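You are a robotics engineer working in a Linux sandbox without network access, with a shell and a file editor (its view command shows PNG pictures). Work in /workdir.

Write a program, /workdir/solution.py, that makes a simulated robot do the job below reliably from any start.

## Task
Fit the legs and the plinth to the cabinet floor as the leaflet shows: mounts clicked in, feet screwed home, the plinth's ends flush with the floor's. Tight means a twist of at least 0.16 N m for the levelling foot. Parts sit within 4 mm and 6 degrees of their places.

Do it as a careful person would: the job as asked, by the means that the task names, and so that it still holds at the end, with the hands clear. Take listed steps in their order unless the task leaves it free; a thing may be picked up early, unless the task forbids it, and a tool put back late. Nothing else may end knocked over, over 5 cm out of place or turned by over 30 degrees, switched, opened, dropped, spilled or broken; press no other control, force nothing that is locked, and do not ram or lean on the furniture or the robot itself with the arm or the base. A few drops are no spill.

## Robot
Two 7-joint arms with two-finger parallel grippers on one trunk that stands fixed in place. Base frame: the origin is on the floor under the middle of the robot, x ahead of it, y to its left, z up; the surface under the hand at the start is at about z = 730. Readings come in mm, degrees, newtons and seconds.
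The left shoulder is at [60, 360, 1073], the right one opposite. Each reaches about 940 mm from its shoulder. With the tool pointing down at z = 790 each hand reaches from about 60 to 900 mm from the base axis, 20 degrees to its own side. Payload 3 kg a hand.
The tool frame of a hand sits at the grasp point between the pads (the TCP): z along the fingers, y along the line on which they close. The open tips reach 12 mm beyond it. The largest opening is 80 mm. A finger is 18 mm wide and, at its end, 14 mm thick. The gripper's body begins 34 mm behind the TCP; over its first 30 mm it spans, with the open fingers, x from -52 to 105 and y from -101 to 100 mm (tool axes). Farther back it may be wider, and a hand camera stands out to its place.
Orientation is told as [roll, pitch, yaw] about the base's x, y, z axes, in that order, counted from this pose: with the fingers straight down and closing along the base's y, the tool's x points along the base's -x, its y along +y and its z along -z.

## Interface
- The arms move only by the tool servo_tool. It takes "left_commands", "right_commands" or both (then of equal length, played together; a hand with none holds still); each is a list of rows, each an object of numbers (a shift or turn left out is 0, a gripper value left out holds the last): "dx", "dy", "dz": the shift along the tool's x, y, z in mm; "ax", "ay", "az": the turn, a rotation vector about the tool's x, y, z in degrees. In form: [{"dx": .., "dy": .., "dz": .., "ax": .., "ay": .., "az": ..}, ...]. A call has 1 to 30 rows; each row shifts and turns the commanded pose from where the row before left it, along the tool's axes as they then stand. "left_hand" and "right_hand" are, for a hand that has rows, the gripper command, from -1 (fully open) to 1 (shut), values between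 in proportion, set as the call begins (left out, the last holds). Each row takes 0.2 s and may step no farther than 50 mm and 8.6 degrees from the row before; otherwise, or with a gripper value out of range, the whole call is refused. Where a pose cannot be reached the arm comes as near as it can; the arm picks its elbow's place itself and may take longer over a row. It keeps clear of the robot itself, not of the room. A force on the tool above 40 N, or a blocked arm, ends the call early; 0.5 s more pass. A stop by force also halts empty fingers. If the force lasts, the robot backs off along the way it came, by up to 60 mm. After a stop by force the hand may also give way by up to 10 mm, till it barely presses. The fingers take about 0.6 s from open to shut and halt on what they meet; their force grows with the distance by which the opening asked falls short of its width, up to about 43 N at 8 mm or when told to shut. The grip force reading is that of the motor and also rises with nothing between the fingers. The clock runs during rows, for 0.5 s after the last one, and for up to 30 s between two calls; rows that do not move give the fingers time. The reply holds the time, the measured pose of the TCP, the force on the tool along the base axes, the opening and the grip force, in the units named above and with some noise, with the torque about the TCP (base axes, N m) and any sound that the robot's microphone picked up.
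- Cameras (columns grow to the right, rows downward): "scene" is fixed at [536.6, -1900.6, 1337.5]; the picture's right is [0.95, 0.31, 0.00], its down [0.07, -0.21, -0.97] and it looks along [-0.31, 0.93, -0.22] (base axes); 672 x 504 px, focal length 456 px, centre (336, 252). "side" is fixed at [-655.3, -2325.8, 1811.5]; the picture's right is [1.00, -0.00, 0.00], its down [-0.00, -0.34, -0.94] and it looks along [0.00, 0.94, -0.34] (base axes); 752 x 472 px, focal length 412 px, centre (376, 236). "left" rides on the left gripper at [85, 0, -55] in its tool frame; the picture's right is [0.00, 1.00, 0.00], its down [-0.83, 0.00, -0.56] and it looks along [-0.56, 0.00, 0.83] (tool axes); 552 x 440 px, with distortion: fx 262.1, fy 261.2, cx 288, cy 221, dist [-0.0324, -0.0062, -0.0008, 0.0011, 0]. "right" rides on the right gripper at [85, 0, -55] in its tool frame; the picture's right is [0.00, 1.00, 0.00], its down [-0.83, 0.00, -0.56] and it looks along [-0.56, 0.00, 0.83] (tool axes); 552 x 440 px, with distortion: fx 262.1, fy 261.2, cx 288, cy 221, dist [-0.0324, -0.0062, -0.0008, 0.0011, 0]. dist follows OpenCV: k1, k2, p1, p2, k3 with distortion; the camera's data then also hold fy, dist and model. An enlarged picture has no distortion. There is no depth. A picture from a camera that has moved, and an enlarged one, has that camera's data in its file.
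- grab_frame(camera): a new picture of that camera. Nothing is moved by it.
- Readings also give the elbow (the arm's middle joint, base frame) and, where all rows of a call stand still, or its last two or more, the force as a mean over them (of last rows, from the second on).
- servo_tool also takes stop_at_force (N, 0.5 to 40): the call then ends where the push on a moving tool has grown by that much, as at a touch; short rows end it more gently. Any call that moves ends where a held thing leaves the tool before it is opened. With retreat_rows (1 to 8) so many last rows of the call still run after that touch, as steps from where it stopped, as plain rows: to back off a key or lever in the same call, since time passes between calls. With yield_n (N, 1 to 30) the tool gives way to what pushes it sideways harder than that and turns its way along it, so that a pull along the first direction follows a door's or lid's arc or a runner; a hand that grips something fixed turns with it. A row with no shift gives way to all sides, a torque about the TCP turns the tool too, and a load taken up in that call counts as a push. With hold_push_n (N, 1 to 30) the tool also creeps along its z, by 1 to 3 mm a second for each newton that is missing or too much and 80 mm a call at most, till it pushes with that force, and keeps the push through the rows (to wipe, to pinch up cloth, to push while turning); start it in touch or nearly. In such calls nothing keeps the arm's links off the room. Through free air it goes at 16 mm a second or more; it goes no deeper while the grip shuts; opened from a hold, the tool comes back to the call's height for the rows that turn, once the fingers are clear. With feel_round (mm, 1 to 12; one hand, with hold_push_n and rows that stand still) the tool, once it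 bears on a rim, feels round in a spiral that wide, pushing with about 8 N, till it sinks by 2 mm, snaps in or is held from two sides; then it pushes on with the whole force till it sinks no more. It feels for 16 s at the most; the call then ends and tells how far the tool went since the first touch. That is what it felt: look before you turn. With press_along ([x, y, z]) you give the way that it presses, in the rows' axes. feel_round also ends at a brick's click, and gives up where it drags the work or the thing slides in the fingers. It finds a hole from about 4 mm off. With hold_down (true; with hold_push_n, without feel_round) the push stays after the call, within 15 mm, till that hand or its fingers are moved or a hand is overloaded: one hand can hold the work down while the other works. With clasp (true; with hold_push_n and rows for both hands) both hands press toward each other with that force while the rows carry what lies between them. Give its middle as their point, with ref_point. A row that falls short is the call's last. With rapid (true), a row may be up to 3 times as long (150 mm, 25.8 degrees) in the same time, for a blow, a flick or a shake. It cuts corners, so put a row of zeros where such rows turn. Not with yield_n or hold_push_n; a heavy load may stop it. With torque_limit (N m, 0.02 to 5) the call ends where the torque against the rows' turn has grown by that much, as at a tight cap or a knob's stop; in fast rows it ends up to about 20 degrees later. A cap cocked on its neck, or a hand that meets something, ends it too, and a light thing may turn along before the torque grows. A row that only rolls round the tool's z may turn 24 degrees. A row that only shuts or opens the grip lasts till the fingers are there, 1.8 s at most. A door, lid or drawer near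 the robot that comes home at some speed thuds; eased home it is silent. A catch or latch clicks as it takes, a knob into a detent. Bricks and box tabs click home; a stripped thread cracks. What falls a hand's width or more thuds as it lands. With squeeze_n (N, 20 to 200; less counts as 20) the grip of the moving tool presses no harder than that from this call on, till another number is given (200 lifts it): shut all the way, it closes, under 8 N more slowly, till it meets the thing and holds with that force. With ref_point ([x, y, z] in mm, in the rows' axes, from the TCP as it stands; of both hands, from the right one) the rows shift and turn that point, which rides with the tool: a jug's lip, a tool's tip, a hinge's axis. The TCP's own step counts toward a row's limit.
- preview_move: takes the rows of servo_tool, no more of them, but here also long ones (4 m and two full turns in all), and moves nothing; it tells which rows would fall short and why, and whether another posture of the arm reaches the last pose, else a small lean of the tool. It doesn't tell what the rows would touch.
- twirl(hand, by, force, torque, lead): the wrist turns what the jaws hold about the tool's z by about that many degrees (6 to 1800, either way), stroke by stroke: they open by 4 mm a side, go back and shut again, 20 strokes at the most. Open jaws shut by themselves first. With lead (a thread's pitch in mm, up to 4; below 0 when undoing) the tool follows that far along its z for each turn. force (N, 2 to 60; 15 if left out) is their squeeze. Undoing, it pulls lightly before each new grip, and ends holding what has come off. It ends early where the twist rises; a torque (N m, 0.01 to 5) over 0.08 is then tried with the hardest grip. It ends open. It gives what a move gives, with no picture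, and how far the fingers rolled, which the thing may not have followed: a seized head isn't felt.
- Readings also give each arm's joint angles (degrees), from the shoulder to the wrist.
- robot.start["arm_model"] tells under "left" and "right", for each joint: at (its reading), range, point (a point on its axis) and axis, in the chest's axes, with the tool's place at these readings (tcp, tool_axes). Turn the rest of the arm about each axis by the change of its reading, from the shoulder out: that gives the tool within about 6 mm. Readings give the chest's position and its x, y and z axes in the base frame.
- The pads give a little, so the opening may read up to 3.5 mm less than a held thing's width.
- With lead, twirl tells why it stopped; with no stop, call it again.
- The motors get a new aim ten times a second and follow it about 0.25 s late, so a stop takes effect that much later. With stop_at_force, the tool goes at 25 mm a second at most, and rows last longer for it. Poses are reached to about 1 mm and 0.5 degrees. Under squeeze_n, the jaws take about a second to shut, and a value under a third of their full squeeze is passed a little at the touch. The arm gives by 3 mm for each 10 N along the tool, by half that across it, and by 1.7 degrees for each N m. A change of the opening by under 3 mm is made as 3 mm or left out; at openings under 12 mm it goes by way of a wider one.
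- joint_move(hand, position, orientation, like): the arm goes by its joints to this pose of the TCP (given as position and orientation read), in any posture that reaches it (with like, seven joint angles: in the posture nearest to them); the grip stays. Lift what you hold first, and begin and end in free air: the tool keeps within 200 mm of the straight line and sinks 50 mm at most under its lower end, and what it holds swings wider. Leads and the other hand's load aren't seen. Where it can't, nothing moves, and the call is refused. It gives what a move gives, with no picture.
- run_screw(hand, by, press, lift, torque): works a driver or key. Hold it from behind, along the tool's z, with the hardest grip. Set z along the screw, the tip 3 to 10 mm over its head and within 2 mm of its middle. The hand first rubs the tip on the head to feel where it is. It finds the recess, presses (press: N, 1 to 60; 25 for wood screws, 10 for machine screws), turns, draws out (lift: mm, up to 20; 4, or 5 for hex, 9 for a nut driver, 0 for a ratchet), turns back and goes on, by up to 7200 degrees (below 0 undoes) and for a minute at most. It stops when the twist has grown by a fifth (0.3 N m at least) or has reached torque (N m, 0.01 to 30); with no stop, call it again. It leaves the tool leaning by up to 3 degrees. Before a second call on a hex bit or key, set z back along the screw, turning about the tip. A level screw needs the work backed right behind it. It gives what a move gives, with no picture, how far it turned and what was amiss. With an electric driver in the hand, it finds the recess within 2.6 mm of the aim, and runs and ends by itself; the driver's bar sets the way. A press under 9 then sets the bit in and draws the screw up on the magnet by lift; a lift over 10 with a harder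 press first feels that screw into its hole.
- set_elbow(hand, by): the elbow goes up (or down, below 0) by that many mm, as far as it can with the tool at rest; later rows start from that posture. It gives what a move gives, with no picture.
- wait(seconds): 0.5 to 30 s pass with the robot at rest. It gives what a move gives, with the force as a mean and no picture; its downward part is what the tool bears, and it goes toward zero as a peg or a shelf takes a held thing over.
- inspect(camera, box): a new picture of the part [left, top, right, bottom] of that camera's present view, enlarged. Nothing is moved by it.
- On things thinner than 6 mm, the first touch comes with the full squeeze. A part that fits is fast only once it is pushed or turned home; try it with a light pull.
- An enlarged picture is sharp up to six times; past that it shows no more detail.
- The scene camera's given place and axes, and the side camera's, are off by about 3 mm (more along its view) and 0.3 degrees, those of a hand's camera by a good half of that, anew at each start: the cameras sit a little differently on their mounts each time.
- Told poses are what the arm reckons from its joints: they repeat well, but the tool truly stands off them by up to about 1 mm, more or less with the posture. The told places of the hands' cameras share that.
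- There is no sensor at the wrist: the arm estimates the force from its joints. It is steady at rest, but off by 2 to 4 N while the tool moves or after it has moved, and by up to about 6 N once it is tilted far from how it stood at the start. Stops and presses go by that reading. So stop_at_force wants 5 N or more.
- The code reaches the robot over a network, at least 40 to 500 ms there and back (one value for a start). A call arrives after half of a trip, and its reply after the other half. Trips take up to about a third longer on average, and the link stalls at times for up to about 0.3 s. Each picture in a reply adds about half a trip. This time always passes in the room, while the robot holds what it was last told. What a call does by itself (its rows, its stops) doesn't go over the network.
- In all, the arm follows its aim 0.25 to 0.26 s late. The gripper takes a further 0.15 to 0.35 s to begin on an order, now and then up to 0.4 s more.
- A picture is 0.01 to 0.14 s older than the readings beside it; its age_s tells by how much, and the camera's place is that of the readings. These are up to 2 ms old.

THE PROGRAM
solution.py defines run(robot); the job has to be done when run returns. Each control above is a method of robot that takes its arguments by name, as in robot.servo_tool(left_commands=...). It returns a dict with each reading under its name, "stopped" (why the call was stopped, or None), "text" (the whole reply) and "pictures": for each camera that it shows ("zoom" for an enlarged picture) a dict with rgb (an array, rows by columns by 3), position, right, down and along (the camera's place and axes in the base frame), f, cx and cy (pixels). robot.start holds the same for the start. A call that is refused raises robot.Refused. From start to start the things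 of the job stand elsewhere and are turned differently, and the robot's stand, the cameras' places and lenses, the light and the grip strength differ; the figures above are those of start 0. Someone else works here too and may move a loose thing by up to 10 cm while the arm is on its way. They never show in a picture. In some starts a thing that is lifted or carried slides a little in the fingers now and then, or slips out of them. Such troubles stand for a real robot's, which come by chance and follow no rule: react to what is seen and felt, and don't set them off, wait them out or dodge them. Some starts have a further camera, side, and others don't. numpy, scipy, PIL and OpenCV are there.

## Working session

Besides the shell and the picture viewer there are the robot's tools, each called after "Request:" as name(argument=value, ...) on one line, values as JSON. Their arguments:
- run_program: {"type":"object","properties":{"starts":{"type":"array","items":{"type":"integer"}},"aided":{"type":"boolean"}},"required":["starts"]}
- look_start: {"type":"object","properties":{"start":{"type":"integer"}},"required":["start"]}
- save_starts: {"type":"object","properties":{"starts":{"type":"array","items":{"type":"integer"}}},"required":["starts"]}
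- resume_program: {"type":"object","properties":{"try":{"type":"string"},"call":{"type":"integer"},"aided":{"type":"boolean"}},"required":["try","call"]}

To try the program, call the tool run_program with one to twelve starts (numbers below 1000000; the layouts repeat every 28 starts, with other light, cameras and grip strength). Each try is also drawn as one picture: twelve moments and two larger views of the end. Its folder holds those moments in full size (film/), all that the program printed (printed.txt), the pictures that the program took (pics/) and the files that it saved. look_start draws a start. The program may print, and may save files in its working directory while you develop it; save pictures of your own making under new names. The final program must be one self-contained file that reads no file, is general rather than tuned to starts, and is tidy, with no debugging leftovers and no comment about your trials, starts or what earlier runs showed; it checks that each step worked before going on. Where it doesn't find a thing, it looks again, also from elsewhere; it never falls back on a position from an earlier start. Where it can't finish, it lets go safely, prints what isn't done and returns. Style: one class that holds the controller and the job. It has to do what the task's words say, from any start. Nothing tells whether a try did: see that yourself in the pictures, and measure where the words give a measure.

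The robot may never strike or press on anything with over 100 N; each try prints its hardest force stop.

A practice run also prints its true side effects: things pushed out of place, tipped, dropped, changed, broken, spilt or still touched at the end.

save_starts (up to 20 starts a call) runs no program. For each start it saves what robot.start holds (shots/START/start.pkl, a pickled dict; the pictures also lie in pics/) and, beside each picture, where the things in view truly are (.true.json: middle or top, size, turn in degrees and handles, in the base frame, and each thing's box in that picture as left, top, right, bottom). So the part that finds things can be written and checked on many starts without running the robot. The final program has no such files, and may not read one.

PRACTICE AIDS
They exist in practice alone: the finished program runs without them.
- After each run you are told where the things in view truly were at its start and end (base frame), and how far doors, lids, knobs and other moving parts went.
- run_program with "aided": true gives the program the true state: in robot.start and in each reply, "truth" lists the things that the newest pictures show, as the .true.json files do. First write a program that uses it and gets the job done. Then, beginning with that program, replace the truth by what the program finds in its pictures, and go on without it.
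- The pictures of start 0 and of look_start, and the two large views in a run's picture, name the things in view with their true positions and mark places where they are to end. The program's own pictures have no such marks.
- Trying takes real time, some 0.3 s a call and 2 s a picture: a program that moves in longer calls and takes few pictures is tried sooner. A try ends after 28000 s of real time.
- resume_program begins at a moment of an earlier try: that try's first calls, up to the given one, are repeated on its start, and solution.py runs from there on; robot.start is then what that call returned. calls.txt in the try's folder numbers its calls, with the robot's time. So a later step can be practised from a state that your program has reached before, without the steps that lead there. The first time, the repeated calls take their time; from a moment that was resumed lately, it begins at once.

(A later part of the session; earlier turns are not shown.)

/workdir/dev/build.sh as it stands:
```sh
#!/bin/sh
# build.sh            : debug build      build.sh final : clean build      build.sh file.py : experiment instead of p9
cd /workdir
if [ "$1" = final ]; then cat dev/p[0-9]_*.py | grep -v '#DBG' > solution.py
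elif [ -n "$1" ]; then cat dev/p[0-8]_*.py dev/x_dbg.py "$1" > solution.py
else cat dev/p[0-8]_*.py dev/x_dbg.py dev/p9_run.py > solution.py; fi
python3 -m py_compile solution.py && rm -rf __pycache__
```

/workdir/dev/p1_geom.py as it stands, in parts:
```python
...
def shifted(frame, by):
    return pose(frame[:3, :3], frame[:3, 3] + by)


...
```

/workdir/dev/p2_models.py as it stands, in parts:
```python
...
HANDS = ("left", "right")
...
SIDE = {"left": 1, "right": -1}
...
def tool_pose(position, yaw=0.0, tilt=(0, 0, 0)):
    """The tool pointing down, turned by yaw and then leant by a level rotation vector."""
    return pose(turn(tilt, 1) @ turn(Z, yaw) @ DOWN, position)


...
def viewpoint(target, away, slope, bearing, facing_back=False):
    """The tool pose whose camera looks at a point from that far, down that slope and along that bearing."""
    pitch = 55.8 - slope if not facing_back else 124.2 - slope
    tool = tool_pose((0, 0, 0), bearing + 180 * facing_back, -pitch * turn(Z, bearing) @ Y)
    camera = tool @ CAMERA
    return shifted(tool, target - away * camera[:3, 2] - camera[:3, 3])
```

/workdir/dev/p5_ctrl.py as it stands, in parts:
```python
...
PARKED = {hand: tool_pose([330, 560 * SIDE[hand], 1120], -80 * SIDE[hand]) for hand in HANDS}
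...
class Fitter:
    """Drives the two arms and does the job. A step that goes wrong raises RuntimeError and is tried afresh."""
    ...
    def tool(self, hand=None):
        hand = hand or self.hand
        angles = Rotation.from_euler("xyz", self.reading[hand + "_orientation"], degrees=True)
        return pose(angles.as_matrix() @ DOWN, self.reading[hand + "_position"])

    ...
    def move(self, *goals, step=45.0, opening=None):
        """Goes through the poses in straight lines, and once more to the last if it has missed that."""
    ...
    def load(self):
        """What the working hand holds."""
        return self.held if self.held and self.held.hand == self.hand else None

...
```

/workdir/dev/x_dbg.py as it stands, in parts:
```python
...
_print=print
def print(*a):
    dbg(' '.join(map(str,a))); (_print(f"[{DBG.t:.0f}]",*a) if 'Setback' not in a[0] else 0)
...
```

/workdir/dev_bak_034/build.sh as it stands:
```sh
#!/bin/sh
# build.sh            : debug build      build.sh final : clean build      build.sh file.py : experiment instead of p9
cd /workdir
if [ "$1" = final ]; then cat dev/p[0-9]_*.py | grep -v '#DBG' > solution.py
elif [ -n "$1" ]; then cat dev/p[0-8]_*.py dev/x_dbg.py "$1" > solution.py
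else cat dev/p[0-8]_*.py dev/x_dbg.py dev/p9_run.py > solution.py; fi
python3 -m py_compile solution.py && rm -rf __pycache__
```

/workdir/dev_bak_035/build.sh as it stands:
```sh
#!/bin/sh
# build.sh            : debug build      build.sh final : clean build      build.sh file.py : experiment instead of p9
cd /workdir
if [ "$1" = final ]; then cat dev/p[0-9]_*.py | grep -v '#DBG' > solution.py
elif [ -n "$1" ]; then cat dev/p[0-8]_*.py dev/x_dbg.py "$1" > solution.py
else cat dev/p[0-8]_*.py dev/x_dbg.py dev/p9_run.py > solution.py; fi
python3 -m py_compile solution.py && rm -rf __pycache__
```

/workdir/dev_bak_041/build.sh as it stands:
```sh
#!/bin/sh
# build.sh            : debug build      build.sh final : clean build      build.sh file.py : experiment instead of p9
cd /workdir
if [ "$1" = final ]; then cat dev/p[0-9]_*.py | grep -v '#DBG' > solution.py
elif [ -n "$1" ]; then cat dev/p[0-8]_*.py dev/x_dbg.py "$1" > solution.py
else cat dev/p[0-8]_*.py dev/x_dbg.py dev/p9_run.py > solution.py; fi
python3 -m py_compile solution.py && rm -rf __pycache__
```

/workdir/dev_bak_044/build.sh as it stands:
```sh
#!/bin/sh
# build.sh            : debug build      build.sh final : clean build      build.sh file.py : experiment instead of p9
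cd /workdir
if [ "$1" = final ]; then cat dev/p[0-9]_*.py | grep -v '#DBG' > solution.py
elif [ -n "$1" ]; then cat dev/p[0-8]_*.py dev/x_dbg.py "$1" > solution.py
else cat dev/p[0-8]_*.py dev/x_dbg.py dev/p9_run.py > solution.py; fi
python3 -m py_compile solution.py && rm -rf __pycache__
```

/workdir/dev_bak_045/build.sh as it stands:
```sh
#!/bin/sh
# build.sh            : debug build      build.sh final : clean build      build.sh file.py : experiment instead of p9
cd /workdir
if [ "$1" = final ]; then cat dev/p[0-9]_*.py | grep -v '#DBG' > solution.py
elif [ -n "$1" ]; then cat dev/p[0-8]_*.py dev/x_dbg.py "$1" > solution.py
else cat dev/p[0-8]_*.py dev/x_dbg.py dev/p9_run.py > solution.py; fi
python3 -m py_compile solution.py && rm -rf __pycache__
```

```bash
cd /workdir && cat dev/p1_geom.py dev/p2_models.py
```

```text
"""Fits leg mounts, plinth clips, legs, levelling feet and the plinth to a cabinet floor.

Lengths are in mm and poses are 4x4 matrices in the robot's base frame.
"""
from functools import lru_cache
from itertools import islice, product
from types import SimpleNamespace as Record

import cv2
import numpy as np
from scipy import ndimage
from scipy.spatial.transform import Rotation

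X, Y, Z = np.eye(3)


# ---------------------------------------------------------------- poses

def turn(axis, degrees):
    return cv2.Rodrigues(np.radians(degrees) * np.asarray(axis, float))[0]


def pose(rotation=np.eye(3), position=(0, 0, 0)):
    out = np.eye(4)
    out[:3, :3], out[:3, 3] = rotation, position
    return out


def inverse(frame):
    return pose(frame[:3, :3].T, -frame[:3, :3].T @ frame[:3, 3])


def apply(frame, points):
    return np.asarray(points, float) @ frame[:3, :3].T + frame[:3, 3]


def shifted(frame, by):
    return pose(frame[:3, :3], frame[:3, 3] + by)


def turned(frame, rotation, about):
    """A pose turned, in the axes that it is given in, about one of its own points."""
    return pose(rotation @ frame[:3, :3], apply(frame, about) - rotation @ frame[:3, :3] @ about)


def unit(vector):
    return vector / np.maximum(np.linalg.norm(vector, axis=-1, keepdims=True), 1e-9)


def turn_between(first, second):
    """Rotation vector (degrees, base axes) from one pose's orientation to another's."""
    return Rotation.from_matrix(second[:3, :3] @ first[:3, :3].T).as_rotvec(degrees=True)


def distance(first, second):
    return float(np.linalg.norm(first[:3, 3] - second[:3, 3]))


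def angle(first, second):
    return float(np.degrees(np.arccos(np.clip(((first[:3, :3] * second[:3, :3]).sum() - 1) / 2, -1, 1))))


def lean(frame):
    """Degrees between a pose's z axis and straight up."""
    return float(np.degrees(np.arccos(np.clip(frame[2, 2], -1, 1))))


def heading(vector):
    return float(np.degrees(np.arctan2(vector[1], vector[0])))


def wrapped(degrees, period=360):
    return (degrees + period / 2) % period - period / 2


# ---------------------------------------------------------------- shapes

def circle(radius, x=0.0, y=0.0, sides=32):
    angles = np.arange(sides) * 2 * np.pi / sides
    return np.c_[x + radius * np.cos(angles), y + radius * np.sin(angles)]


def rectangle(x0, x1, y0, y1):
    return np.array([[x0, y0], [x1, y0], [x1, y1], [x0, y1]], float)


def square(side):
    return rectangle(-side / 2, side / 2, -side / 2, side / 2)


def rounded_square(side, radius):
    angles = np.radians(np.linspace(0, 90, 5))
    corner = side / 2 - radius + radius * np.c_[np.cos(angles), np.sin(angles)]
    return np.vstack([corner @ turn(Z, 90 * k)[:2, :2].T for k in range(4)])


def prism(outline, bottom, top, holes=(), soft=False):
    """An upright convex prism with holes in its top. Soft edges only count as outlines."""
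    along = unit(np.roll(outline, -1, 0) - outline)
    walls = np.c_[along[:, 1], -along[:, 0], np.zeros(len(outline))]
    lower, upper = (np.c_[outline, np.full(len(outline), z)] for z in (bottom, top))
    edges = []
    for i in range(len(outline)):
        j = (i + 1) % len(outline)
        edges.append((upper[i], upper[j], Z, walls[i], soft))
        edges.append((lower[i], lower[j], -Z, walls[i], soft))
        edges.append((lower[j], upper[j], walls[i], walls[j], soft or len(outline) > 4))
    for hole in holes:
        rim = np.c_[hole, np.full(len(hole), top)]
        for a, b in zip(rim, np.roll(rim, -1, 0)):
            edges.append((a, b, Z, np.cross(Z, unit(b - a)), soft))
    offsets = np.r_[(walls * lower).sum(1), top, -bottom]
    return Record(corners=np.vstack([lower, upper]), normals=np.vstack([walls, Z, -Z]), offsets=offsets, edges=edges)


def rod(radius, x, bottom, top):
    """An upright cylinder of which only the sides count as edges."""
    solid = prism(circle(radius, x, sides=16), bottom, top)
    solid.edges = solid.edges[2::3]
    return solid


def shape(*solids, spacing=2.0, most=100):
    """Solids joined to one body, with points along its edges for matching and over its skin for clearance."""
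    rows, skin = [], []
    for solid in solids:
        for a, b, face, other, outline_only in solid.edges:
            count = int(np.clip(np.linalg.norm(b - a) / spacing + 0.37, 1, most))
            for share in (np.arange(count) + 0.5) / count:
                rows.append(np.r_[a + share * (b - a), unit(b - a), face, other, outline_only])
        skin.append(solid.corners)
    rows = np.array(rows)
    skin = np.vstack(skin + [rows[:, :3]])
    skin = skin[np.unique(np.round(skin / 4), axis=0, return_index=True)[1]]
    corners = np.vstack([solid.corners for solid in solids])
    return Record(solids=solids, points=rows[:, :3], tangents=rows[:, 3:6], faces=rows[:, 6:9], others=rows[:, 9:12],
                  outline_only=rows[:, 12] > 0, skin=skin, corners=corners,
                  middle=(corners.min(0) + corners.max(0)) / 2)


def hidden(solids, points, eye, grow=-0.1):
    """Which points lie behind or inside the solids, seen from the eye."""
    out = np.zeros(len(points), bool)
    for solid in solids:
        outside = points @ solid.normals.T - (solid.offsets + grow)
        rate = (eye - points) @ solid.normals.T
        crossing = -outside / np.where(np.abs(rate) < 1e-9, 1e-9, rate)
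        enters = np.where(rate < -1e-9, crossing, 0).max(1).clip(0)
        leaves = np.where(rate < -1e-9, 1, crossing).min(1).clip(None, 1)
        out |= enters < leaves
    return out


# ---------------------------------------------------------------- pictures

def make_view(picture):
    """A picture without distortion, its camera's pose (x right, y down, z along) and what stands in front of it."""
    axes = Rotation.from_matrix(np.c_[picture["right"], picture["down"], picture["along"]]).as_matrix()
    lens = np.array([[picture["f"], 0, picture["cx"] - 0.5], [0, picture.get("fy", picture["f"]), picture["cy"] - 0.5], Z])
    rgb = np.asarray(picture["rgb"])
    size = rgb.shape[1::-1]
    if np.any(picture.get("dist", 0)):
        maps = cv2.initUndistortRectifyMap(lens, np.array(picture["dist"], float), None, lens, size, cv2.CV_32FC1)
        rgb = cv2.remap(rgb, *maps, cv2.INTER_CUBIC, borderMode=cv2.BORDER_REPLICATE)
    return Record(rgb=rgb, pose=pose(axes, picture["position"]), lens=lens, size=np.array(size), blurred={}, blockers=[])


def project(view, points):
    local = apply(inverse(view.pose), np.atleast_2d(points))
    return (local[:, :2] / np.maximum(local[:, 2:], 1.0)).clip(-3, 3) * np.diag(view.lens)[:2] + view.lens[:2, 2]


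def in_picture(view, pixels, border=2):
    return ((pixels >= border) & (pixels <= view.size - 1 - border)).all(1)


def blocked(view, points):
    out = np.zeros(len(points), bool)
    for body, at in view.blockers:
        back = inverse(at)
        out |= hidden(body.solids, apply(back, points), apply(back, view.pose[:3, 3]), grow=0.6)
    return out


def log_image(view, step=1):
    if step not in view.blurred:
        view.blurred[step] = np.log(cv2.GaussianBlur(view.rgb.astype(np.float32), (0, 0), 0.8 * step) + 14)
    return view.blurred[step]


def sample(image, pixels):
    return cv2.remap(image, pixels.astype(np.float32), None, cv2.INTER_LINEAR, borderMode=cv2.BORDER_REPLICATE)


def edge_marks(image, faint):
    """An image's edges as the cosine and sine of twice their direction, so that crossing edges cancel."""
    gx, gy = cv2.Sobel(image, -1, 0, 1), cv2.Sobel(image, -1, 1, 0)
    xx, yy, xy = (cv2.GaussianBlur(cv2.transform(item, np.ones((1, 3))), (0, 0), 0.7) for item in (gx * gx, gy * gy, gx * gy))
    return np.stack([yy - xx, -2 * xy]) / (cv2.dilate(xx + yy, np.ones((3, 3))) + faint)


def visible_edges(view, body, at):
    """The indices of the body's edge points that the picture should show."""
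    eye = apply(inverse(at), view.pose[:3, 3])
    facing, other = (((eye - body.points) * normals).sum(1) > 0 for normals in (body.faces, body.others))
    index = np.flatnonzero(np.where(body.outline_only, facing ^ other, facing | other))
    index = index[in_picture(view, project(view, apply(at, body.points[index])), 3)]
    index = index[~hidden(body.solids, body.points[index], eye)]
    return index[~blocked(view, apply(at, body.points[index]))]


def edge_stencil(view, body, at):
    """The pixels of the body's visible edges, and their directions in the form of edge marks."""
    index = visible_edges(view, body, at)[::2]
    points = apply(at, body.points[index])
    pixels = project(view, points)
    along = project(view, points + 0.1 * body.tangents[index] @ at[:3, :3].T) - pixels
    doubled = 2 * np.arctan2(along[:, 0], along[:, 1])
    return pixels, np.float32([np.cos(doubled), np.sin(doubled)]) / (len(index) + 20)


def slides(view, body, starts, spread):
    """The starts, shifted to where the picture matches their edges, best first. Spread: covariance of the shift."""
    shown = body.points[visible_edges(view, body, starts[0])]
    if len(shown) < 3:
        return starts
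    centre = apply(starts[0], shown.mean(0))
    rates = (project(view, centre + np.eye(3)) - project(view, centre)).T
    step = int(np.clip(0.7 * np.linalg.norm(rates, 2) + 0.5, 1, 4))
    lateral = rates @ spread @ rates.T / step ** 2
    reach = int(min(3.5 * np.sqrt(lateral.diagonal().max()) + 1, 45))
    offsets = np.mgrid[-reach:reach + 1, -reach:reach + 1][::-1].transpose(1, 2, 0)
    likely = np.exp(-0.01 * (offsets @ np.linalg.inv(lateral) * offsets).sum(2))
    marks = np.pad(edge_marks(log_image(view, step)[::step, ::step].copy(), 0.04), ((0, 0), (reach,) * 2, (reach,) * 2))
    windows = np.lib.stride_tricks.sliding_window_view(marks, likely.shape, (1, 2))
    ray, found = unit(centre - view.pose[:3, 3]), [(0, starts[0])]
    deeper = 1.5 * ray / np.sqrt(ray @ np.linalg.solve(spread, ray))
    for start in (shifted(start, k * deeper) for start in starts for k in ((0, 1, -1) if deeper @ ray > 3 else (0,))):
        pixels, stencil = edge_stencil(view, body, start)
        columns, rows = np.int32(pixels / step).T
        merit = np.einsum("ij,ijkl->kl", stencil, windows[:, rows, columns]) * likely
        peaks = (merit == ndimage.maximum_filter(merit, 5)) & (merit > 0.75 * merit.max())
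        found += [(value, shifted(start, spread @ rates.T @ np.linalg.solve(lateral, offset) / step))
                  for value, offset in zip(merit[peaks], offsets[peaks])]
    return [start for _, start in sorted(found, key=lambda each: -each[0])]


def match_edges(view, body, at, reach):
    """For the body's visible edge points: how far (mm, across the edge) the picture shows an edge, and how clearly."""
    index = visible_edges(view, body, at)
    if len(index) < 3:
        return None
    points, tangents = apply(at, body.points[index]), body.tangents[index] @ at[:3, :3].T
    across = unit(np.cross(points - view.pose[:3, 3], tangents))
    pixels = project(view, points)
    along = unit(project(view, points + 0.1 * tangents) - pixels)
    normal = along[:, ::-1] * [1, -1]
    scale = ((project(view, points + 0.1 * across) - pixels) * normal).sum(1) / 0.1
    normal, scale = normal * np.sign(scale)[:, None], np.abs(scale).clip(1e-3)
    span = max(reach * np.median(scale), 2.0)
    step = 1 if span < 12 else 2 if span < 26 else 4
    offsets = np.arange(-int(span / step) - 3, int(span / step) + 4) * step
    lines = pixels[:, None] + offsets[None, :, None] * normal[:, None]
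    profile = sum(sample(log_image(view, step), lines + k * step * along[:, None]) for k in (-1.5, 0, 1.5)) / 3
    slope = np.linalg.norm(profile[:, 2:] - profile[:, :-2], axis=2) / np.sqrt(3)
    before, here, after = slope[:, :-2], slope[:, 1:-1], slope[:, 2:]
    merit = (here >= before) * (here >= after) * here / (here + 0.12) * np.exp(-(offsets[2:-2] / span) ** 2)
    rows, best = np.arange(len(index)), merit.argmax(1)
    before, here, after = before[rows, best], here[rows, best], after[rows, best]
    peak = offsets[2:-2][best] + step * (0.5 * (after - before) / np.maximum(2 * here - before - after, 1e-6)).clip(-1, 1)
    return Record(index=index, points=points, across=across, miss=peak / scale, grain=1 / np.median(scale),
                  clarity=here ** 2 / (here ** 2 + 0.045 ** 2) * (merit[rows, best] > 0))


def edge_terms(found, about, reach):
    """Rows, residuals and robust weights of the least squares problem for a small turn about a point and a shift."""
    rows = np.c_[np.cross(found.points - about, found.across) * np.pi / 180, found.across]
    spread = max(reach / 3, 0.6 * found.grain)
    weight = found.clarity / (1 + (found.miss / spread) ** 2) ** 2 / max(spread, 0.3) ** 2
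    return rows, found.miss, weight


def fit_pose(views, body, start, slack, reaches=(4, 3, 2, 2, 1.2, 0.8, 0.6), axes=np.eye(3)):
    """Moves a body till its edges lie on the pictures'. Slack: expected error of the start about and along the axes."""
    at, about = start, apply(start, body.middle)
    both = np.kron(np.eye(2), axes)
    prior = both @ np.diag(1 / np.square(slack)) @ both.T
    for reach in reaches:
        centre = apply(at, body.middle)
        matrix, vector = prior.copy(), -prior @ np.r_[turn_between(start, at), centre - about]
        for view in views:
            found = match_edges(view, body, at, reach)
            if found:
                rows, miss, weight = edge_terms(found, centre, reach)
                matrix += (rows.T * weight) @ rows
                vector += (rows.T * weight) @ miss
        step = np.linalg.solve(matrix, vector)
        rotation = Rotation.from_rotvec(step[:3], degrees=True).as_matrix() @ at[:3, :3]
        at = pose(rotation, centre + step[3:] - rotation @ body.middle)
    return at


def edge_score(views, body, at, within=0.6):
    """The share of the body's visible edges that the pictures confirm."""
    marks = []
    for view in views:
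        found = match_edges(view, body, at, 1.5 * within)
        if found:
            marks.append(found.clarity * np.exp(-(found.miss / max(within, found.grain)) ** 2))
    marks = np.concatenate(marks or [[]])
    return float(marks.sum() / max(len(marks), 25))


# ---------------------------------------------------------------- the things and the hand

TABLE = 730.0
FLOOR_TOP = TABLE + 26
SEATS = [(55, -112), (55, 112), (-40, -112), (-40, 112)]
FRONT = (2, 3)
NEEDED = {"mount": 4, "clip": 2, "leg": 4, "foot": 4}
PLATE, LEG_LENGTH, CHANNEL = 3.0, 77.5, 37.2

SOCKET = prism(rounded_square(51.9, 5.7), 0.1, 2.9, soft=True), prism(square(30.15), 3, 24, [square(22.7)])
SHAPES = {
    "mount": shape(*SOCKET, *(prism(circle(3.9, x, sides=12), -10.6, 0, soft=True) for x in (-16, 16))),
    "seated mount": shape(*SOCKET),
    "clip": shape(prism(square(37.4), 0, 18, [square(31)]), prism(rectangle(18, 30, -6, 6), 0, 17.95, soft=True),
                  prism(rectangle(29.2, 31.6, -15.85, 15.85), 0, 33.6, soft=True),
                  prism(rectangle(42.9, 45.4, -15.85, 15.85), 0, 17.6, soft=True),
                  prism(rectangle(31, 43.5, -15.8, 15.8), 0, 3.1, soft=True)),
    "leg": shape(prism(rounded_square(22.1, 1.0), 0, 20.8, soft=True),
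                 prism(circle(14.55), 20.8, LEG_LENGTH, [circle(10.28)]), spacing=1.4),
    "foot": shape(prism(circle(22.9, sides=48), 0, 15.7), prism(circle(8.8, sides=16), -13, 0, soft=True)),
    "floor": shape(prism(rectangle(-90, 90, -150, 150), -8, 0,
                         [circle(4.25, x, y + dy, 24) for x, y in SEATS for dy in (-16, 16)], soft=True), spacing=4),
    "plinth": shape(prism(rectangle(-5, 5, -150, 150), 0, 85), spacing=4),
    "stand": shape(prism(rectangle(-5, 5, -150, 150), 0, 85),
                   *(prism(rectangle(x, x + 12.5, -100.5, 100.5), -6, 14.5) for x in (-18, 5.5)), spacing=1.3, most=40),
    "mount board": shape(prism(rectangle(-80, 80, -85, 85), 0, 18), spacing=5),
    "leg board": shape(prism(rectangle(-130, 130, -75, 75), 0, 20), spacing=5),
    "leaflet": shape(prism(rectangle(0, 340, -210, 210), -1, 0, soft=True), spacing=6),
}
JIG = shape(prism(rectangle(-104, 104, -164, 164), -26, -5), spacing=50)
PEGS = shape(rod(3.9, -16, -9.5, -3), rod(3.9, 16, -9.5, -3), spacing=0.4)
RAILS = shape(prism(rectangle(-20, 20, -102, 102), -6, 16), spacing=50)

# The share of a thing's edges that a close picture has to confirm for it to count as seen, and as seen for sure.
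SEEN = {"mount": 0.5, "clip": 0.55, "leg": 0.5, "foot": 0.4, "floor": 0.6, "plinth": 0.5}
SURE = {"mount": 0.7, "clip": 0.75, "leg": 0.65, "foot": 0.6, "floor": 0.8, "plinth": 0.7}

# How each thing may lie: its turn from upright, the yaw after which it looks the same, the steps to try and a weight.
RESTS = {
    "mount": [(turn(X, 0), 90, 10, 1), (turn(X, 27), 360, 15, 0.95), (turn(X, 118), 360, 15, 0.85),
              (turn(Y, 118), 360, 15, 0.85), (turn(X, 180), 90, 15, 0.85)],
    "clip": [(turn(X, 0), 360, 10, 1), (turn(X, 90), 360, 15, 0.85), (turn(X, -90), 360, 15, 0.85),
             (turn(Y, 90), 360, 15, 0.85), (turn(Y, -90), 360, 15, 0.85), (turn(Y, 131), 360, 15, 0.85),
             (turn(Y, -162), 360, 15, 0.85)],
    "leg": [(turn(X, 0), 90, 90, 1), (turn(X, 90), 360, 10, 0.95), (turn(X, 180), 90, 30, 0.85)],
    "foot": [(turn(X, 0), 360, 360, 1), (turn(X, 39), 360, 20, 0.95), (turn(X, 90), 360, 15, 0.85),
             (turn(X, 180), 360, 360, 0.85)],
    "floor": [(turn(X, 0), 360, 2, 1)],
    "stand": [(turn(X, 0), 180, 1, 1)],
    "mount board": [(turn(X, 0), 180, 2, 1)],
    "leg board": [(turn(X, 0), 180, 2, 1)],
    "leaflet": [(turn(Z, -25) @ turn(Y, -57), 50, 1, 1)],
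}

DOWN = np.diag([-1.0, 1.0, -1.0])
CAMERA = pose(np.c_[Y, [-0.8269, 0, -0.5624], [-0.5624, 0, 0.8269]], [85, 0, -55])
HANDS = ("left", "right")
ROW_KEYS = ("dx", "dy", "dz", "ax", "ay", "az")
SIDE = {"left": 1, "right": -1}
OTHER = {"left": "right", "right": "left"}


def finger_boxes(gap):
    """The fingers in the tool's frame, as rows of x0, x1, y0, y1, z0, z1."""
    half = gap / 2
    boxes = np.array([[-9, 9, half, half + 14, -6, 12], [-10, 10, half + 7, half + 21, -16, -6],
                      [-11, 11, half + 11, half + 27, -34, -16]])
    return np.vstack([boxes, boxes[:, [0, 1, 3, 2, 4, 5]] * [1, 1, -1, -1, 1, 1]])


PALM_BOXES = np.array([[-19, 19, -103, 103, -70, -34], [-28, 28, -103, 103, -150, -70], [-54, -19, -18, 18, -84, -45],
                       [72, 110, -15, 15, -85, -47], [19, 80, -8, 8, -100, -70]], float)


def box_body(boxes):
    return Record(solids=[prism(rectangle(*box[:4]), *box[4:]) for box in boxes])


def tool_pose(position, yaw=0.0, tilt=(0, 0, 0)):
    """The tool pointing down, turned by yaw and then leant by a level rotation vector."""
    return pose(turn(tilt, 1) @ turn(Z, yaw) @ DOWN, position)


def yaw_and_tilt(tool):
    x, y, z = tool[:3, 2]
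    tilt = unit(np.array([y, -x, 0])) * np.degrees(np.arctan2(np.hypot(x, y), -z))
    return heading(turn(tilt, -1) @ -tool[:3, 0]), tilt


def viewpoint(target, away, slope, bearing, facing_back=False):
    """The tool pose whose camera looks at a point from that far, down that slope and along that bearing."""
    pitch = 55.8 - slope if not facing_back else 124.2 - slope
    tool = tool_pose((0, 0, 0), bearing + 180 * facing_back, -pitch * turn(Z, bearing) @ Y)
    camera = tool @ CAMERA
    return shifted(tool, target - away * camera[:3, 2] - camera[:3, 3])
```

```bash
cd /workdir && cat dev/p4_plan.py; cat dev/e_j.py; cat dev/ed.py dev/res.sh dev/lg.sh
```

```text
# ---------------------------------------------------------------- room for the hand

MARGINS = {14: 0.0, 8: 0.5, 4: 1.5, 2: 4.0}

# Where a part may be gripped firmly enough to fit it: a point, the closing line (None: any across its axis), the
# width and a cost.
FIRM_GRIPS = {
    "mount": [((0, 0, 14.5), axis, 30, 0) for axis in (X, Y)],
    "clip": [((0, 0, 9), Y, 37.4, 0)],
    "leg": [((0, 0, 66), None, 29, 0), ((0, 0, 48), None, 29, 0.7), ((0, 0, 32), None, 29, 1.5)],
    "foot": [((0, 0, 8), None, 46, 0)],
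    "plinth": [((0, y, 69), X, 10, abs(y) / 20) for y in range(-120, 121, 20)],
}
# Where else it may be gripped only to move it.
ROUGH_GRIPS = {
    "mount": [(off * np.cross(Z, axis) + 1.5 * Z, axis, 52, 4 + abs(off) / 10) for axis in (X, Y) for off in (0, -16, 16)]
             + [((0, 0, -6), X, 40, 7)] + [((x, 0, -6), Y, 7.8, 7) for x in (-16, 16)],
    "clip": [((13.4, 0, 9), X, 64, 5), ((30.4, 0, 27), Y, 31.7, 5), ((44, 0, 9), Y, 31.7, 5)]
            + [((x, y, 9), Z, 18, 5) for x, y in ((-17, 0), (0, -17), (0, 17))],
    "leg": [((0, 0, 10), axis, 22, 4) for axis in (X, Y)],
    "foot": [((0, 0, -9), None, 17.6, 5)] + [((*point, 8), Z, 15.7, 5) for point in circle(19, sides=8)],
}
SKEW = 14

# The leans at which a part may be let go on the table; from most of them it tips over into a more upright rest.
LEANS = {"mount": (0, 27, 45, 60, 105, 118), "clip": (0, 25, 45, 90), "leg": (0, 90), "foot": (0, 39, 55, 90, 100)}


def box_points(boxes, spacing):
    clouds = []
    for box in boxes:
        steps = [np.linspace(low, high, int((high - low) / spacing) + 2) for low, high in box.reshape(3, 2)]
        grid = np.stack(np.meshgrid(*steps), -1).reshape(-1, 3)
        clouds.append(grid[((grid == box[::2]) | (grid == box[1::2])).any(1)])
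    return np.vstack(clouds)


@lru_cache(maxsize=None)
def finger_points(gap):
    return box_points(finger_boxes(gap), 4)


PALM = np.vstack([box_points(PALM_BOXES, 8)] + [np.c_[circle(46), np.full(32, z)] for z in range(-200, -105, 10)])
HULL = np.vstack([box_points(PALM_BOXES, 300), PALM[-320::4]])
BOWL = np.array([turn(Z, yaw) @ turn(Y, dip) @ X for dip in range(0, 91, 10) for yaw in range(0, 360, 10 + dip // 3)])


def headroom(tools):
    """How far above the table the hand, short of its fingers, is in one pose or in each of several."""
    return (tools[..., 2, :3] @ HULL.T).min(-1) + tools[..., 2, 3] - TABLE


def wrist_centre(tool, shoulder):
    """Where the forearm ends: beside the tool's axis, on the side of the shoulder."""
    hub = tool[:3, 3] - 207 * tool[:3, 2]
    return hub + 88 * unit(shoulder - hub - (shoulder - hub) @ tool[:3, 2] * tool[:3, 2])


def arm_points(tool, shoulder):
    """Points on the hand behind the fingers, on the wrist and under the end of the forearm."""
    wrist = wrist_centre(tool, shoulder)
    inward = unit(unit(shoulder - wrist) + 0.15 * Z)
    across = unit(np.cross(tool[:3, 2], inward))
    centres = wrist + np.array([-45 * across, 0 * across, 45 * across, 60 * inward, 120 * inward])
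    return np.vstack([apply(tool, PALM), (centres[:, None] + 56 * BOWL).reshape(-1, 3)])


def height_maps(centre, bodies):
    """The height of all that stands on the table, and the same grown sideways by each margin.

    Beyond the workplace round the centre, the room counts as taken.
    """
    heights = np.where(np.abs(GRID_Y - centre[1]) > 600, TABLE + 240, TABLE) + 700 * (GRID_X[:, None] > centre[0] + 400)
    heights = heights.astype(np.float32)
    for body, at in bodies:
        for solid in body.solids:
            points = apply(at, solid.corners)
            rows, columns = cells(points)
            box = np.s_[rows.min():rows.max() + 1, columns.min():columns.max() + 1]
            top = np.full(heights[box].shape, points[:, 2].max())
            for normal, offset in zip(solid.normals @ at[:3, :3].T, solid.offsets):
                if normal[2] > 0.2:
                    rest = offset + normal @ at[:3, 3] - normal[0] * GRID_X[box[0], None] - normal[1] * GRID_Y[box[1]]
                    top = np.minimum(top, rest / normal[2])
            heights[box] = np.maximum(heights[box], top * footprint(points)[box])
    discs = {margin: cv2.getStructuringElement(cv2.MORPH_ELLIPSE, (margin + 1, margin + 1)) for margin in MARGINS}
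    return {0: heights, **{margin: cv2.dilate(heights, disc) for margin, disc in discs.items()}}


def crowding(room, points):
    """The cost of the margin that these points keep from everything; endless if they keep none."""
    under = cells(points)
    return next((cost for margin, cost in MARGINS.items() if (points[:, 2] > room[margin][under] + 1).all()), np.inf)


def closing_lines(thing, axis, skewed):
    """The directions, either way round, in which the fingers may close on a part: square to it or skewed."""
    rotation = thing.pose[:3, :3]
    if axis is not None:
        lines = [rotation @ axis, -rotation @ axis]
    else:
        level = unit(np.cross(rotation[:, 2], Z)) if 1 < lean(thing.pose) < 179 else rotation[:, 0]
        lines = [turn(rotation[:, 2], degrees) @ level for degrees in range(0, 360, 15)]
    if skewed:
        others = [other for other in rotation.T[2 * (axis is None):] if abs(other @ lines[0]) < 0.5]
        lines = [unit(line + np.tan(np.radians(skew)) * other) for line in lines for other in others for skew in (-SKEW, SKEW)]
    return [line for line in lines if abs(line[2]) < 0.55]


def grasps(thing, most_slant):
    """The ways to grip a part: firm ones that far off its axis at most, or with None any.

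    Back is the way out; spots are the places on the pads (tool x and z) where the grip may lie.
    """
    up, grips = thing.pose[:3, 2], [(*grip, True) for grip in FIRM_GRIPS[thing.kind]]
    spots = [(0, z) for z in (0, 3, 6, 8.5, 11.5)]
    if most_slant is None:
        grips += [(*grip, False) for grip in ROUGH_GRIPS[thing.kind]]
        spots += [(7, 5), (-7, 5), (7, 10.5), (-7, 10.5)] + [(0, 15), (0, 18), (0, 20)] * (thing.kind == "leg")
    for (point, axis, width, cost, firm), skewed in product(grips, (False, True)[:1 + (most_slant is None)]):
        for closing in closing_lines(thing, axis, skewed):
            back = unit(Z - closing[2] * closing)
            coaxial = np.degrees(np.arctan2(np.cross(back, up) @ closing, back @ up))
            for pitch in wrapped(coaxial, 7.5) + np.arange(-60, 61, 7.5):
                along = turn(closing, pitch) @ -back
                slant = np.degrees(np.arccos(np.clip(-along @ up, -1, 1)))
                tool = pose(np.c_[np.cross(closing, along), closing, along], apply(thing.pose, point))
                hides_seat = bool(most_slant) and thing.kind == "clip" and tool[:3, 0] @ thing.pose[:3, 0] > 0
                if slant <= (most_slant or 180) and headroom(tool) > -12:
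                    yield Record(tool=tool, back=back, width=width + 5 * skewed, firm=firm and not skewed, spots=spots,
                                 cost=cost + 5 * skewed + 5 * hides_seat + 0.03 * slant + 4 * abs(closing[2]))


def grips_cleanly(thing, tool, grasp):
    """Whether the hand comes down round a part, and closes, without touching it anywhere but at the grip."""
    points = np.vstack([finger_points(grasp.width + 2), finger_points(min(grasp.width + 14, 80)), PALM[PALM[:, 2] > -60]])
    local = inverse(thing.pose)
    points = apply(local @ tool, points[np.linalg.norm(points, axis=1) < 90])
    return not hidden(SHAPES[thing.kind].solids, points, 1e5 * local[:3, :3] @ grasp.back, grow=0.8).any()


def straightenings(thing):
    """The turns in which a part may be let go on the table: ever less upright ones, and at last the present one."""
    rotation, now = thing.pose[:3, :3], lean(thing.pose)
    axes = [unit(np.cross(rotation[:, 2], Z))] if 5 < now < 172 else [rotation[:, 0], rotation[:, 1]]
    return [[turn(axis, now - then) @ rotation for axis in axes] for then in LEANS[thing.kind] if then < now - 20] + [[rotation]]


def free_run(room, thing, way):
    """How far a part can slide along a level way before it meets something."""
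    skin = apply(thing.pose, SHAPES[thing.kind].skin)
    buried = [np.sum(room[0][cells(skin + far * way)] > skin[:, 2] + 5) for far in range(0, 81, 5)]
    return 5 * next((index for index, count in enumerate(buried[1:]) if count > buried[0] + 3), 16)


def shoves(thing, way, length):
    """The ways to move a part with shut fingers, as a cost, a start and a run: push it from behind or stroke its top."""
    skin, centre = apply(thing.pose, SHAPES[thing.kind].skin), middle(thing)
    low, top = np.sort(skin[:, 2])[[0, -1]]
    behind = centre + (((skin - centre) @ way).min() - 19) * way
    crest = skin[skin[:, 2] > top - 3]
    crest = crest.mean(0) + max(((crest - crest.mean(0)) @ way).max() - 9, 0) * way
    tilts = [0 * X] + [turn(Z, bearing) @ X * tilt for tilt in (30, 45) for bearing in range(0, 360, 30)]
    for yaw, tilt in product(range(0, 360, 30), tilts):
        tool = tool_pose((0, 0, 0), yaw, tilt)
        tips = apply(tool, finger_points(0))
        for height in (low + 6, centre[2], top - 10):
            yield (height - low) / 10, shifted(tool, np.r_[behind[:2], height + 12]), (length + 5) * way
        yield 8, shifted(tool, crest + 3 * Z - tips[tips[:, 2] < tips[:, 2].min() + 1].mean(0)), 28 * way - 15 * Z

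def run(robot):
    f = resumed(robot, '/workdir/runs/045_start55/state_0979.1.pkl')
    f.hand = 'right'
    def J(tag): _print(tag, np.round(f.tool()[:3, 3]), [round(x) for x in f.reading['right_joint angles']], np.round(f.reading['right_elbow']), [round(x) for x in f.reading['left_joint angles']])
    J('start')
    f.move(tool_pose([690, -165, 950], 26)); J('up')
    f.move(tool_pose([574, -482, 950], -28)); J('foot')
    for k in range(1, 7):
        try:
            f.move(tool_pose([574 + (719 - 574) * k / 6, -482 + (67 + 482) * k / 6, 950], -28 + 43 * k / 6))
        except RuntimeError as e: _print(e)
        J(k)
    t = f.tool()
    for by in (100,):
        r = robot.set_elbow(hand='right', by=by); f.reading = r; J('elbow'); _print(r['text'][:200])
    like = [heading(t[:3, 3] - f.shoulder['right']), 10, 0, 115, 0, 60, 0]
    r = robot.joint_move(hand='right', position=f.reading['right_position'], orientation=f.reading['right_orientation'], like=like)
    f.reading = r; J('joint'); _print(r['text'][:300])

import re
class Ed:
    def __init__(s,p): s.p='/workdir/dev/'+p; s.s=open(s.p).read()
    def rep(s,a,b,all=False):
        assert s.s.count(a)>=1,a
        assert all or s.s.count(a)==1,('many',a)
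        s.s=s.s.replace(a,b); s.save()
    def method(s,name,new):
        m=re.search(r'    def '+name+r'\(.*?(?=\n    def |\n    # -----|\Z)',s.s,re.S); assert m,name
        s.s=s.s[:m.start()]+(new.strip('\n')+'\n' if new else '')+s.s[m.end()+(0 if new else 1):]; s.save()
    def func(s,name,new):
        m=re.search(r'^def '+name+r'\(.*?(?=\n\n\n|\Z)',s.s,re.S|re.M); assert m,name
        s.s=s.s[:m.start()]+new.strip('\n')+s.s[m.end():]; s.save()
    def save(s): open(s.p,'w').write(s.s)
#!/bin/sh
# res.sh run time : the state file at/after that time and the call to resume from
cd /workdir; python3 - "$1" "$2" <<'P'
import sys,glob
run,t=sys.argv[1],float(sys.argv[2])
fs=sorted(glob.glob(f'/workdir/runs/{run}/state_*.pkl'),key=lambda f:float(f.split('_')[-1][:-4]))
f=min(fs,key=lambda f:abs(float(f.split('_')[-1][:-4])-t)); ts=float(f.split('_')[-1][:-4])
calls=[l.split() for l in open(f'/workdir/runs/{run}/calls.txt')]
print(f, [c for c in calls if abs(float(c[1])-ts)<0.35])
P
#!/bin/sh
# lg.sh run t0 t1 : log without survey lines
awk -v a=${2:-0} -v b=${3:-99999} '{t=$0; sub(/^\[ */,"",t); t=t+0; if(t>=a && t<=b) print}' /workdir/runs/$1/log.txt | grep -v "^\[[^]]*\] \(floor\|clip(\|foot(\|leg(\|mount(\)" | sed 's/, /,/g; s/  */ /g' | cut -c1-${4:-130}
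```

```bash
cd /workdir && ls runs | tail -16; head -5 runs/045_start55/calls.txt; head -3 runs/045_start55/moves.txt; ls runs/045_start55 | grep -v '^f[0-9]\|^state' | head; ls runs/045_start55/pics | head -5; ls runs/045_start55/pics | wc -l; cat runs/046*/printed.txt | cut -c1-220 | head -30; python3 - <<'P'
import pickle
s=pickle.load(open('shots/0/start.pkl','rb'))
print(s['arm_model']['left'])
P
```

```text
044_start26
044_start27
044_start8
045_start29
045_start37
045_start41
045_start43
045_start46
045_start47
045_start49
045_start50
045_start52
045_start53
045_start54
045_start55
046_start55
1 3.1 s servo_tool
2 6.7 s servo_tool
3 7.4 s servo_tool
4 8.2 s servo_tool
5 8.2 s preview_move
    3.1   servo_tool right [329.7, -561.0, 1119.5] F[-0.1, 1.3, -0.2] gap 80.1   [0.0, -0.1, 80.0] ['right_hand']
    6.7   servo_tool left [329.6, 560.3, 1119.5] F[0.2, -1.0, 0.2] gap 80.1   [0.2, -0.2, -80.1] ['left_hand']
    7.4   servo_tool left [329.5, 560.2, 1119.5] F[0.8, -0.6, 0.5] gap 80.1   [0.2, -0.1, -79.9] []
calls.txt
film
film.png
log.txt
moves.txt
pics
printed.txt
solution.py
stray_0668.2.pkl
000_left.json
000_left.png
000_right.json
000_right.png
000_scene.json
290
start [ 690. -165.  915.] [143, -60, -108, 97, -60, 71, 23] [ 335. -471. 1211.] [-142, 75, 131, 143, -48, 100, -68]
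up [ 690. -166.  950.] [142, -57, -106, 97, -58, 73, 22] [ 327. -471. 1225.] [-142, 75, 131, 143, -48, 100, -68]
foot [ 574. -484.  949.] [87, -44, -95, 126, -52, 62, 50] [ 131. -591. 1293.] [-142, 75, 131, 143, -48, 100, -68]
1 [ 598. -390.  949.] [100, -45, -97, 124, -52, 62, 53] [ 180. -572. 1291.] [-142, 75, 131, 144, -48, 100, -68]
2 [ 622. -297.  951.] [115, -46, -100, 119, -52, 64, 54] [ 233. -543. 1281.] [-142, 75, 131, 143, -48, 100, -68]
3 [ 647. -208.  951.] [131, -49, -104, 110, -53, 66, 53] [ 284. -499. 1266.] [-142, 75, 131, 143, -48, 100, -68]
4 [ 670. -117.  951.] [147, -53, -109, 97, -54, 70, 51] [ 329. -441. 1240.] [-142, 75, 131, 143, -48, 100, -68]
5 [695. -25. 949.] [164, -62, -111, 79, -57, 78, 46] [ 362. -365. 1197.] [-142, 75, 131, 144, -48, 100, -68]
the arm fell short
6 [699. -10. 950.] [164, -78, -92, 74, -78, 91, 49] [ 381. -367. 1134.] [-142, 75, 131, 143, -48, 100, -68]
elbow [699. -10. 950.] [164, -78, -92, 74, -78, 91, 49] [ 381. -367. 1134.] [-142, 75, 131, 143, -48, 100, -68]
time: 990.5
left_position: [330.8, 559.9, 1119.5]
left_orientation: [0.0, -0.1, -79.7]
left_ft_force: [-0.2, -0.2, 2.0]
left_ft_torque: [0.11, 0.26, -0.18]
left_finger_gap: 80.1
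left_grasp_force: 0.0

joint [699. -10. 950.] [30, 39, -2, 79, 2, 62, 19] [ 289. -230. 1266.] [-142, 75, 131, 143, -48, 100, -68]
time: 997.0
left_position: [331.1, 559.5, 1119.6]
left_orientation: [0.0, -0.1, -79.7]
left_ft_force: [0.0, 0.6, -0.5]
left_ft_torque: [-0.02, 0.19, -0.15]
left_finger_gap: 80.1
left_grasp_force: 0.1
left_joint angles: [-141.5, 75.0, 130.9, 143.4, -47.7, 99.7, -68.3]
left_elbow: [-129.1, 590.1, 1207
{'at': [3.6, 1.25, 4.01, 115.89, -0.12, 62.86, 7.65], 'range': [[-164.0, 164.0], [-99.0, 99.0], [-164.0, 164.0], [6.0, 174.0], [-164.0, 164.0], [-33.0, 179.0], [-209.0, 119.0]], 'point': [[60.0, 360.0, 0.0], [60.0, 360.0, 0.0], [66.9, 359.6, 315.9], [148.7, 348.6, 314.1], [524.6, 298.2, 212.4], [524.6, 298.2, 212.4], [611.9, 286.5, 105.4]], 'axis': [[0.0, 0.0, -1.0], [0.0628, 0.998, 0.0], [-0.0219, 0.0014, -0.9998], [0.1325, 0.9912, -0.0015], [-0.882, 0.1186, 0.4562], [0.1334, 0.9911, 0.0003], [-0.0001, -0.0003, 1.0]], 'slides': [False, False, False, False, False, False, False], 'tcp': [611.9, 286.5, 5.4], 'tool_axes': [[-1.0, 0.0003, -0.0001], [0.0003, 1.0, 0.0003], [0.0001, 0.0003, -1.0]]}
```

```bash
cd /workdir && cat > dev/e_w.py <<'E'

def run(robot):
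    f = Fitter(robot)
    def J(tag): _print(f"{tag:10s}", f.hand, np.round(f.tool()[:3, 3]).tolist(), [round(x) for x in f.reading[f.hand + '_joint angles']])
    for hand in reversed(HANDS):
        f.hand = hand
        f.move(shifted(f.tool(), (PARKED[hand][2, 3] - f.tool()[2, 3]) * Z), PARKED[hand], opening=80); J('park')
    for hand, park in (('left', PARKED['left']), ('right', tool_pose([470, -640, 1100], 60))):
        s = SIDE[hand]
        f.hand = hand
        f.move(park); J('park')
        for k in range(4):
            for tag, t in (('pick', tool_pose([600, 300 * s, 950], (0, 90, -90, -170)[k] * s)), ('seat', tool_pose([560, 0, 950], -30 * s)), ('park', park),
                           ('side', viewpoint(np.array([560, 100 * s, 930]), 320, 17, (-60, -90, -120, -45)[k] * s)), ('park', park)):
                try:
                    f.move(t)
                except RuntimeError as e: _print(e)
                J(tag)
E
dev/build.sh dev/e_w.py
```

```text
(no output)
```

Request:
run_program(starts=[4], aided=true)

```text
start 4: the program ran to its end; ended at 158 s after 47 calls; force stops 0; side effects: none; picture: runs/047_start4/film.png
truly, at the start (base frame, mm): cabinet leg middle [802.0, -275.0, 769.0], turned 165.0 degrees; cabinet leg middle [445.0, -296.0, 769.0], turned 44.0 degrees; cabinet leg middle [803.0, -134.0, 769.0], turned -175.0 degrees; cabinet leg middle [535.0, -515.0, 769.0], turned -79.0 degrees; plinth clip middle [427.0, 297.0, 747.0], turned 167.0 degrees; plinth clip middle [411.0, 146.0, 747.0], turned -109.0 degrees; plinth board middle [717.0, -71.0, 778.0], turned -92.0 degrees; leg mount middle [550.0, 329.0, 747.0], turned -46.0 degrees; levelling foot middle [409.0, -142.0, 744.0], turned 150.0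 degrees; leg mount middle [662.0, 334.0, 747.0], turned -77.0 degrees; levelling foot middle [846.0, -340.0, 744.0], turned 63.0 degrees; leg mount middle [842.0, -45.0, 747.0], turned 91.0 degrees; levelling foot middle [738.0, -542.0, 744.0], turned -52.0 degrees; leg mount middle [523.0, 172.0, 747.0], turned 38.0 degrees; levelling foot middle [366.0, -279.0, 744.0], turned -6.0 degrees; cabinet floor middle [586.0, -100.0, 747.0], turned -90.0 degrees
truly, at the end (base frame, mm): cabinet leg middle [802.0, -275.0, 769.0], turned 165.0 degrees; cabinet leg middle [445.0, -296.0, 769.0], turned 44.0 degrees; cabinet leg middle [803.0, -134.0, 769.0], turned -175.0 degrees; cabinet leg middle [535.0, -515.0, 769.0], turned -79.0 degrees; plinth clip middle [427.0, 297.0, 747.0], turned 167.0 degrees; plinth clip middle [411.0, 146.0, 747.0], turned -109.0 degrees; plinth board middle [717.0, -71.0, 778.0], turned -92.0 degrees; leg mount middle [550.0, 329.0, 747.0], turned -46.0 degrees; levelling foot middle [409.0, -142.0, 744.0], turned 150.0 degrees; leg mount middle [662.0, 334.0, 747.0], turned -77.0 degrees; levelling foot middle [846.0, -340.0, 744.0], turned 63.0 degrees; leg mount middle [842.0, -45.0, 747.0], turned 91.0 degrees; levelling foot middle [738.0, -542.0, 744.0], turned -52.0 degrees; leg mount middle [523.0, 172.0, 747.0], turned 38.0 degrees; levelling foot middle [366.0, -279.0, 744.0], turned -6.0 degrees; electric cross screwdriver middle [591.0, 564.0, 889.0], turned 0.0 degrees
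60.0, 1.0, 950.0] [24, 20, 12, 111, -6, 50, 10]
park       left [330.0, 560.0, 1119.0] [-2, -47, -28, 148, -20, 76, -97]
side       left [560.0, 306.0, 1034.0] [35, -2, -40, 130, 42, 64, -118]
park       left [330.0, 560.0, 1119.0] [-1, -47, -29, 148, -21, 76, -97]
pick       left [600.0, 300.0, 949.0] [24, 9, -17, 127, 4, 45, -86]
seat       left [560.0, 0.0, 950.0] [48, 20, -13, 111, 5, 50, 2]
park       left [330.0, 560.0, 1119.0] [18, -57, -42, 146, -34, 84, -84]
side       left [663.0, 277.0, 1034.0] [127, -47, -111, 92, -6, 81, -106]
park       left [330.0, 560.0, 1120.0] [18, -57, -41, 146, -34, 84, -84]
pick       left [600.0, 301.0, 950.0] [116, -27, -107, 126, -34, 51, -140]
seat       left [560.0, -0.0, 950.0] [159, -40, -115, 108, -42, 60, 32]
park       left [331.0, 560.0, 1119.0] [45, -82, -50, 142, -52, 107, -64]
side       left [415.0, 245.0, 1034.0] [60, -64, -65, 170, -67, 31, 9]
park       left [330.0, 560.0, 1119.0] [43, -80, -50, 143, -50, 104, -65]
park       right [470.0, -641.0, 1100.0] [15, -15, -46, 125, -12, 66, -85]
pick       right [601.0, -299.0, 951.0] [27, 9, -21, 127, 4, 45, 4]
seat       right [561.0, -1.0, 951.0] [43, 20, -8, 111, 4, 50, 3]
park       right [470.0, -638.0, 1101.0] [18, -16, -49, 126, -13, 66, -84]
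side       right [457.0, -279.0, 1034.0] [42, -39, -40, 164, 18, 25, -71]
park       right [468.0, -642.0, 1101.0] [17, -15, -48, 125, -12, 66, -85]
pick       right [600.0, -301.0, 950.0] [23, 9, -17, 127, 4, 44, 94]
seat       right [560.0, 0.0, 950.0] [33, 19, 3, 111, -1, 50, 6]
park       right [469.0, -639.0, 1101.0] [5, -13, -37, 126, -8, 65, -88]
side       right [559.0, -306.0, 1033.0] [24, -2, -30, 130, 43, 64, -118]
park       right [470.0, -639.0, 1100.0] [5, -13, -37, 125, -9, 65, -88]
pick       right [600.0, -298.0, 950.0] [23, 9, -17, 127, 4, 44, -86]
seat       right [560.0, -0.0, 950.0] [47, 20, -13, 111, 6, 50, 2]
park       right [470.0, -638.0, 1100.0] [22, -17, -52, 125, -15, 66, -82]
side       right [662.0, -280.0, 1034.0] [27, 29, -37, 90, 46, 95, -139]
park       right [469.0, -641.0, 1100.0] [24, -18, -54, 125, -16, 66, -82]
pick       right [600.0, -301.0, 950.0] [51, 12, -46, 127, 12, 46, -172]
seat       right [560.0, -0.0, 950.0] [86, 32, -56, 110, 33, 56, -15]
park       right [470.0, -640.0, 1102.0] [105, 13, -142, 125, 9, 65, -101]
side       right [414.0, -245.0, 1032.0] [144, 62, -130, 168, 88, 63, -88]
park       right [472.0, -638.0, 1100.0] [90, 17, -128, 125, 15, 66, -106]
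```

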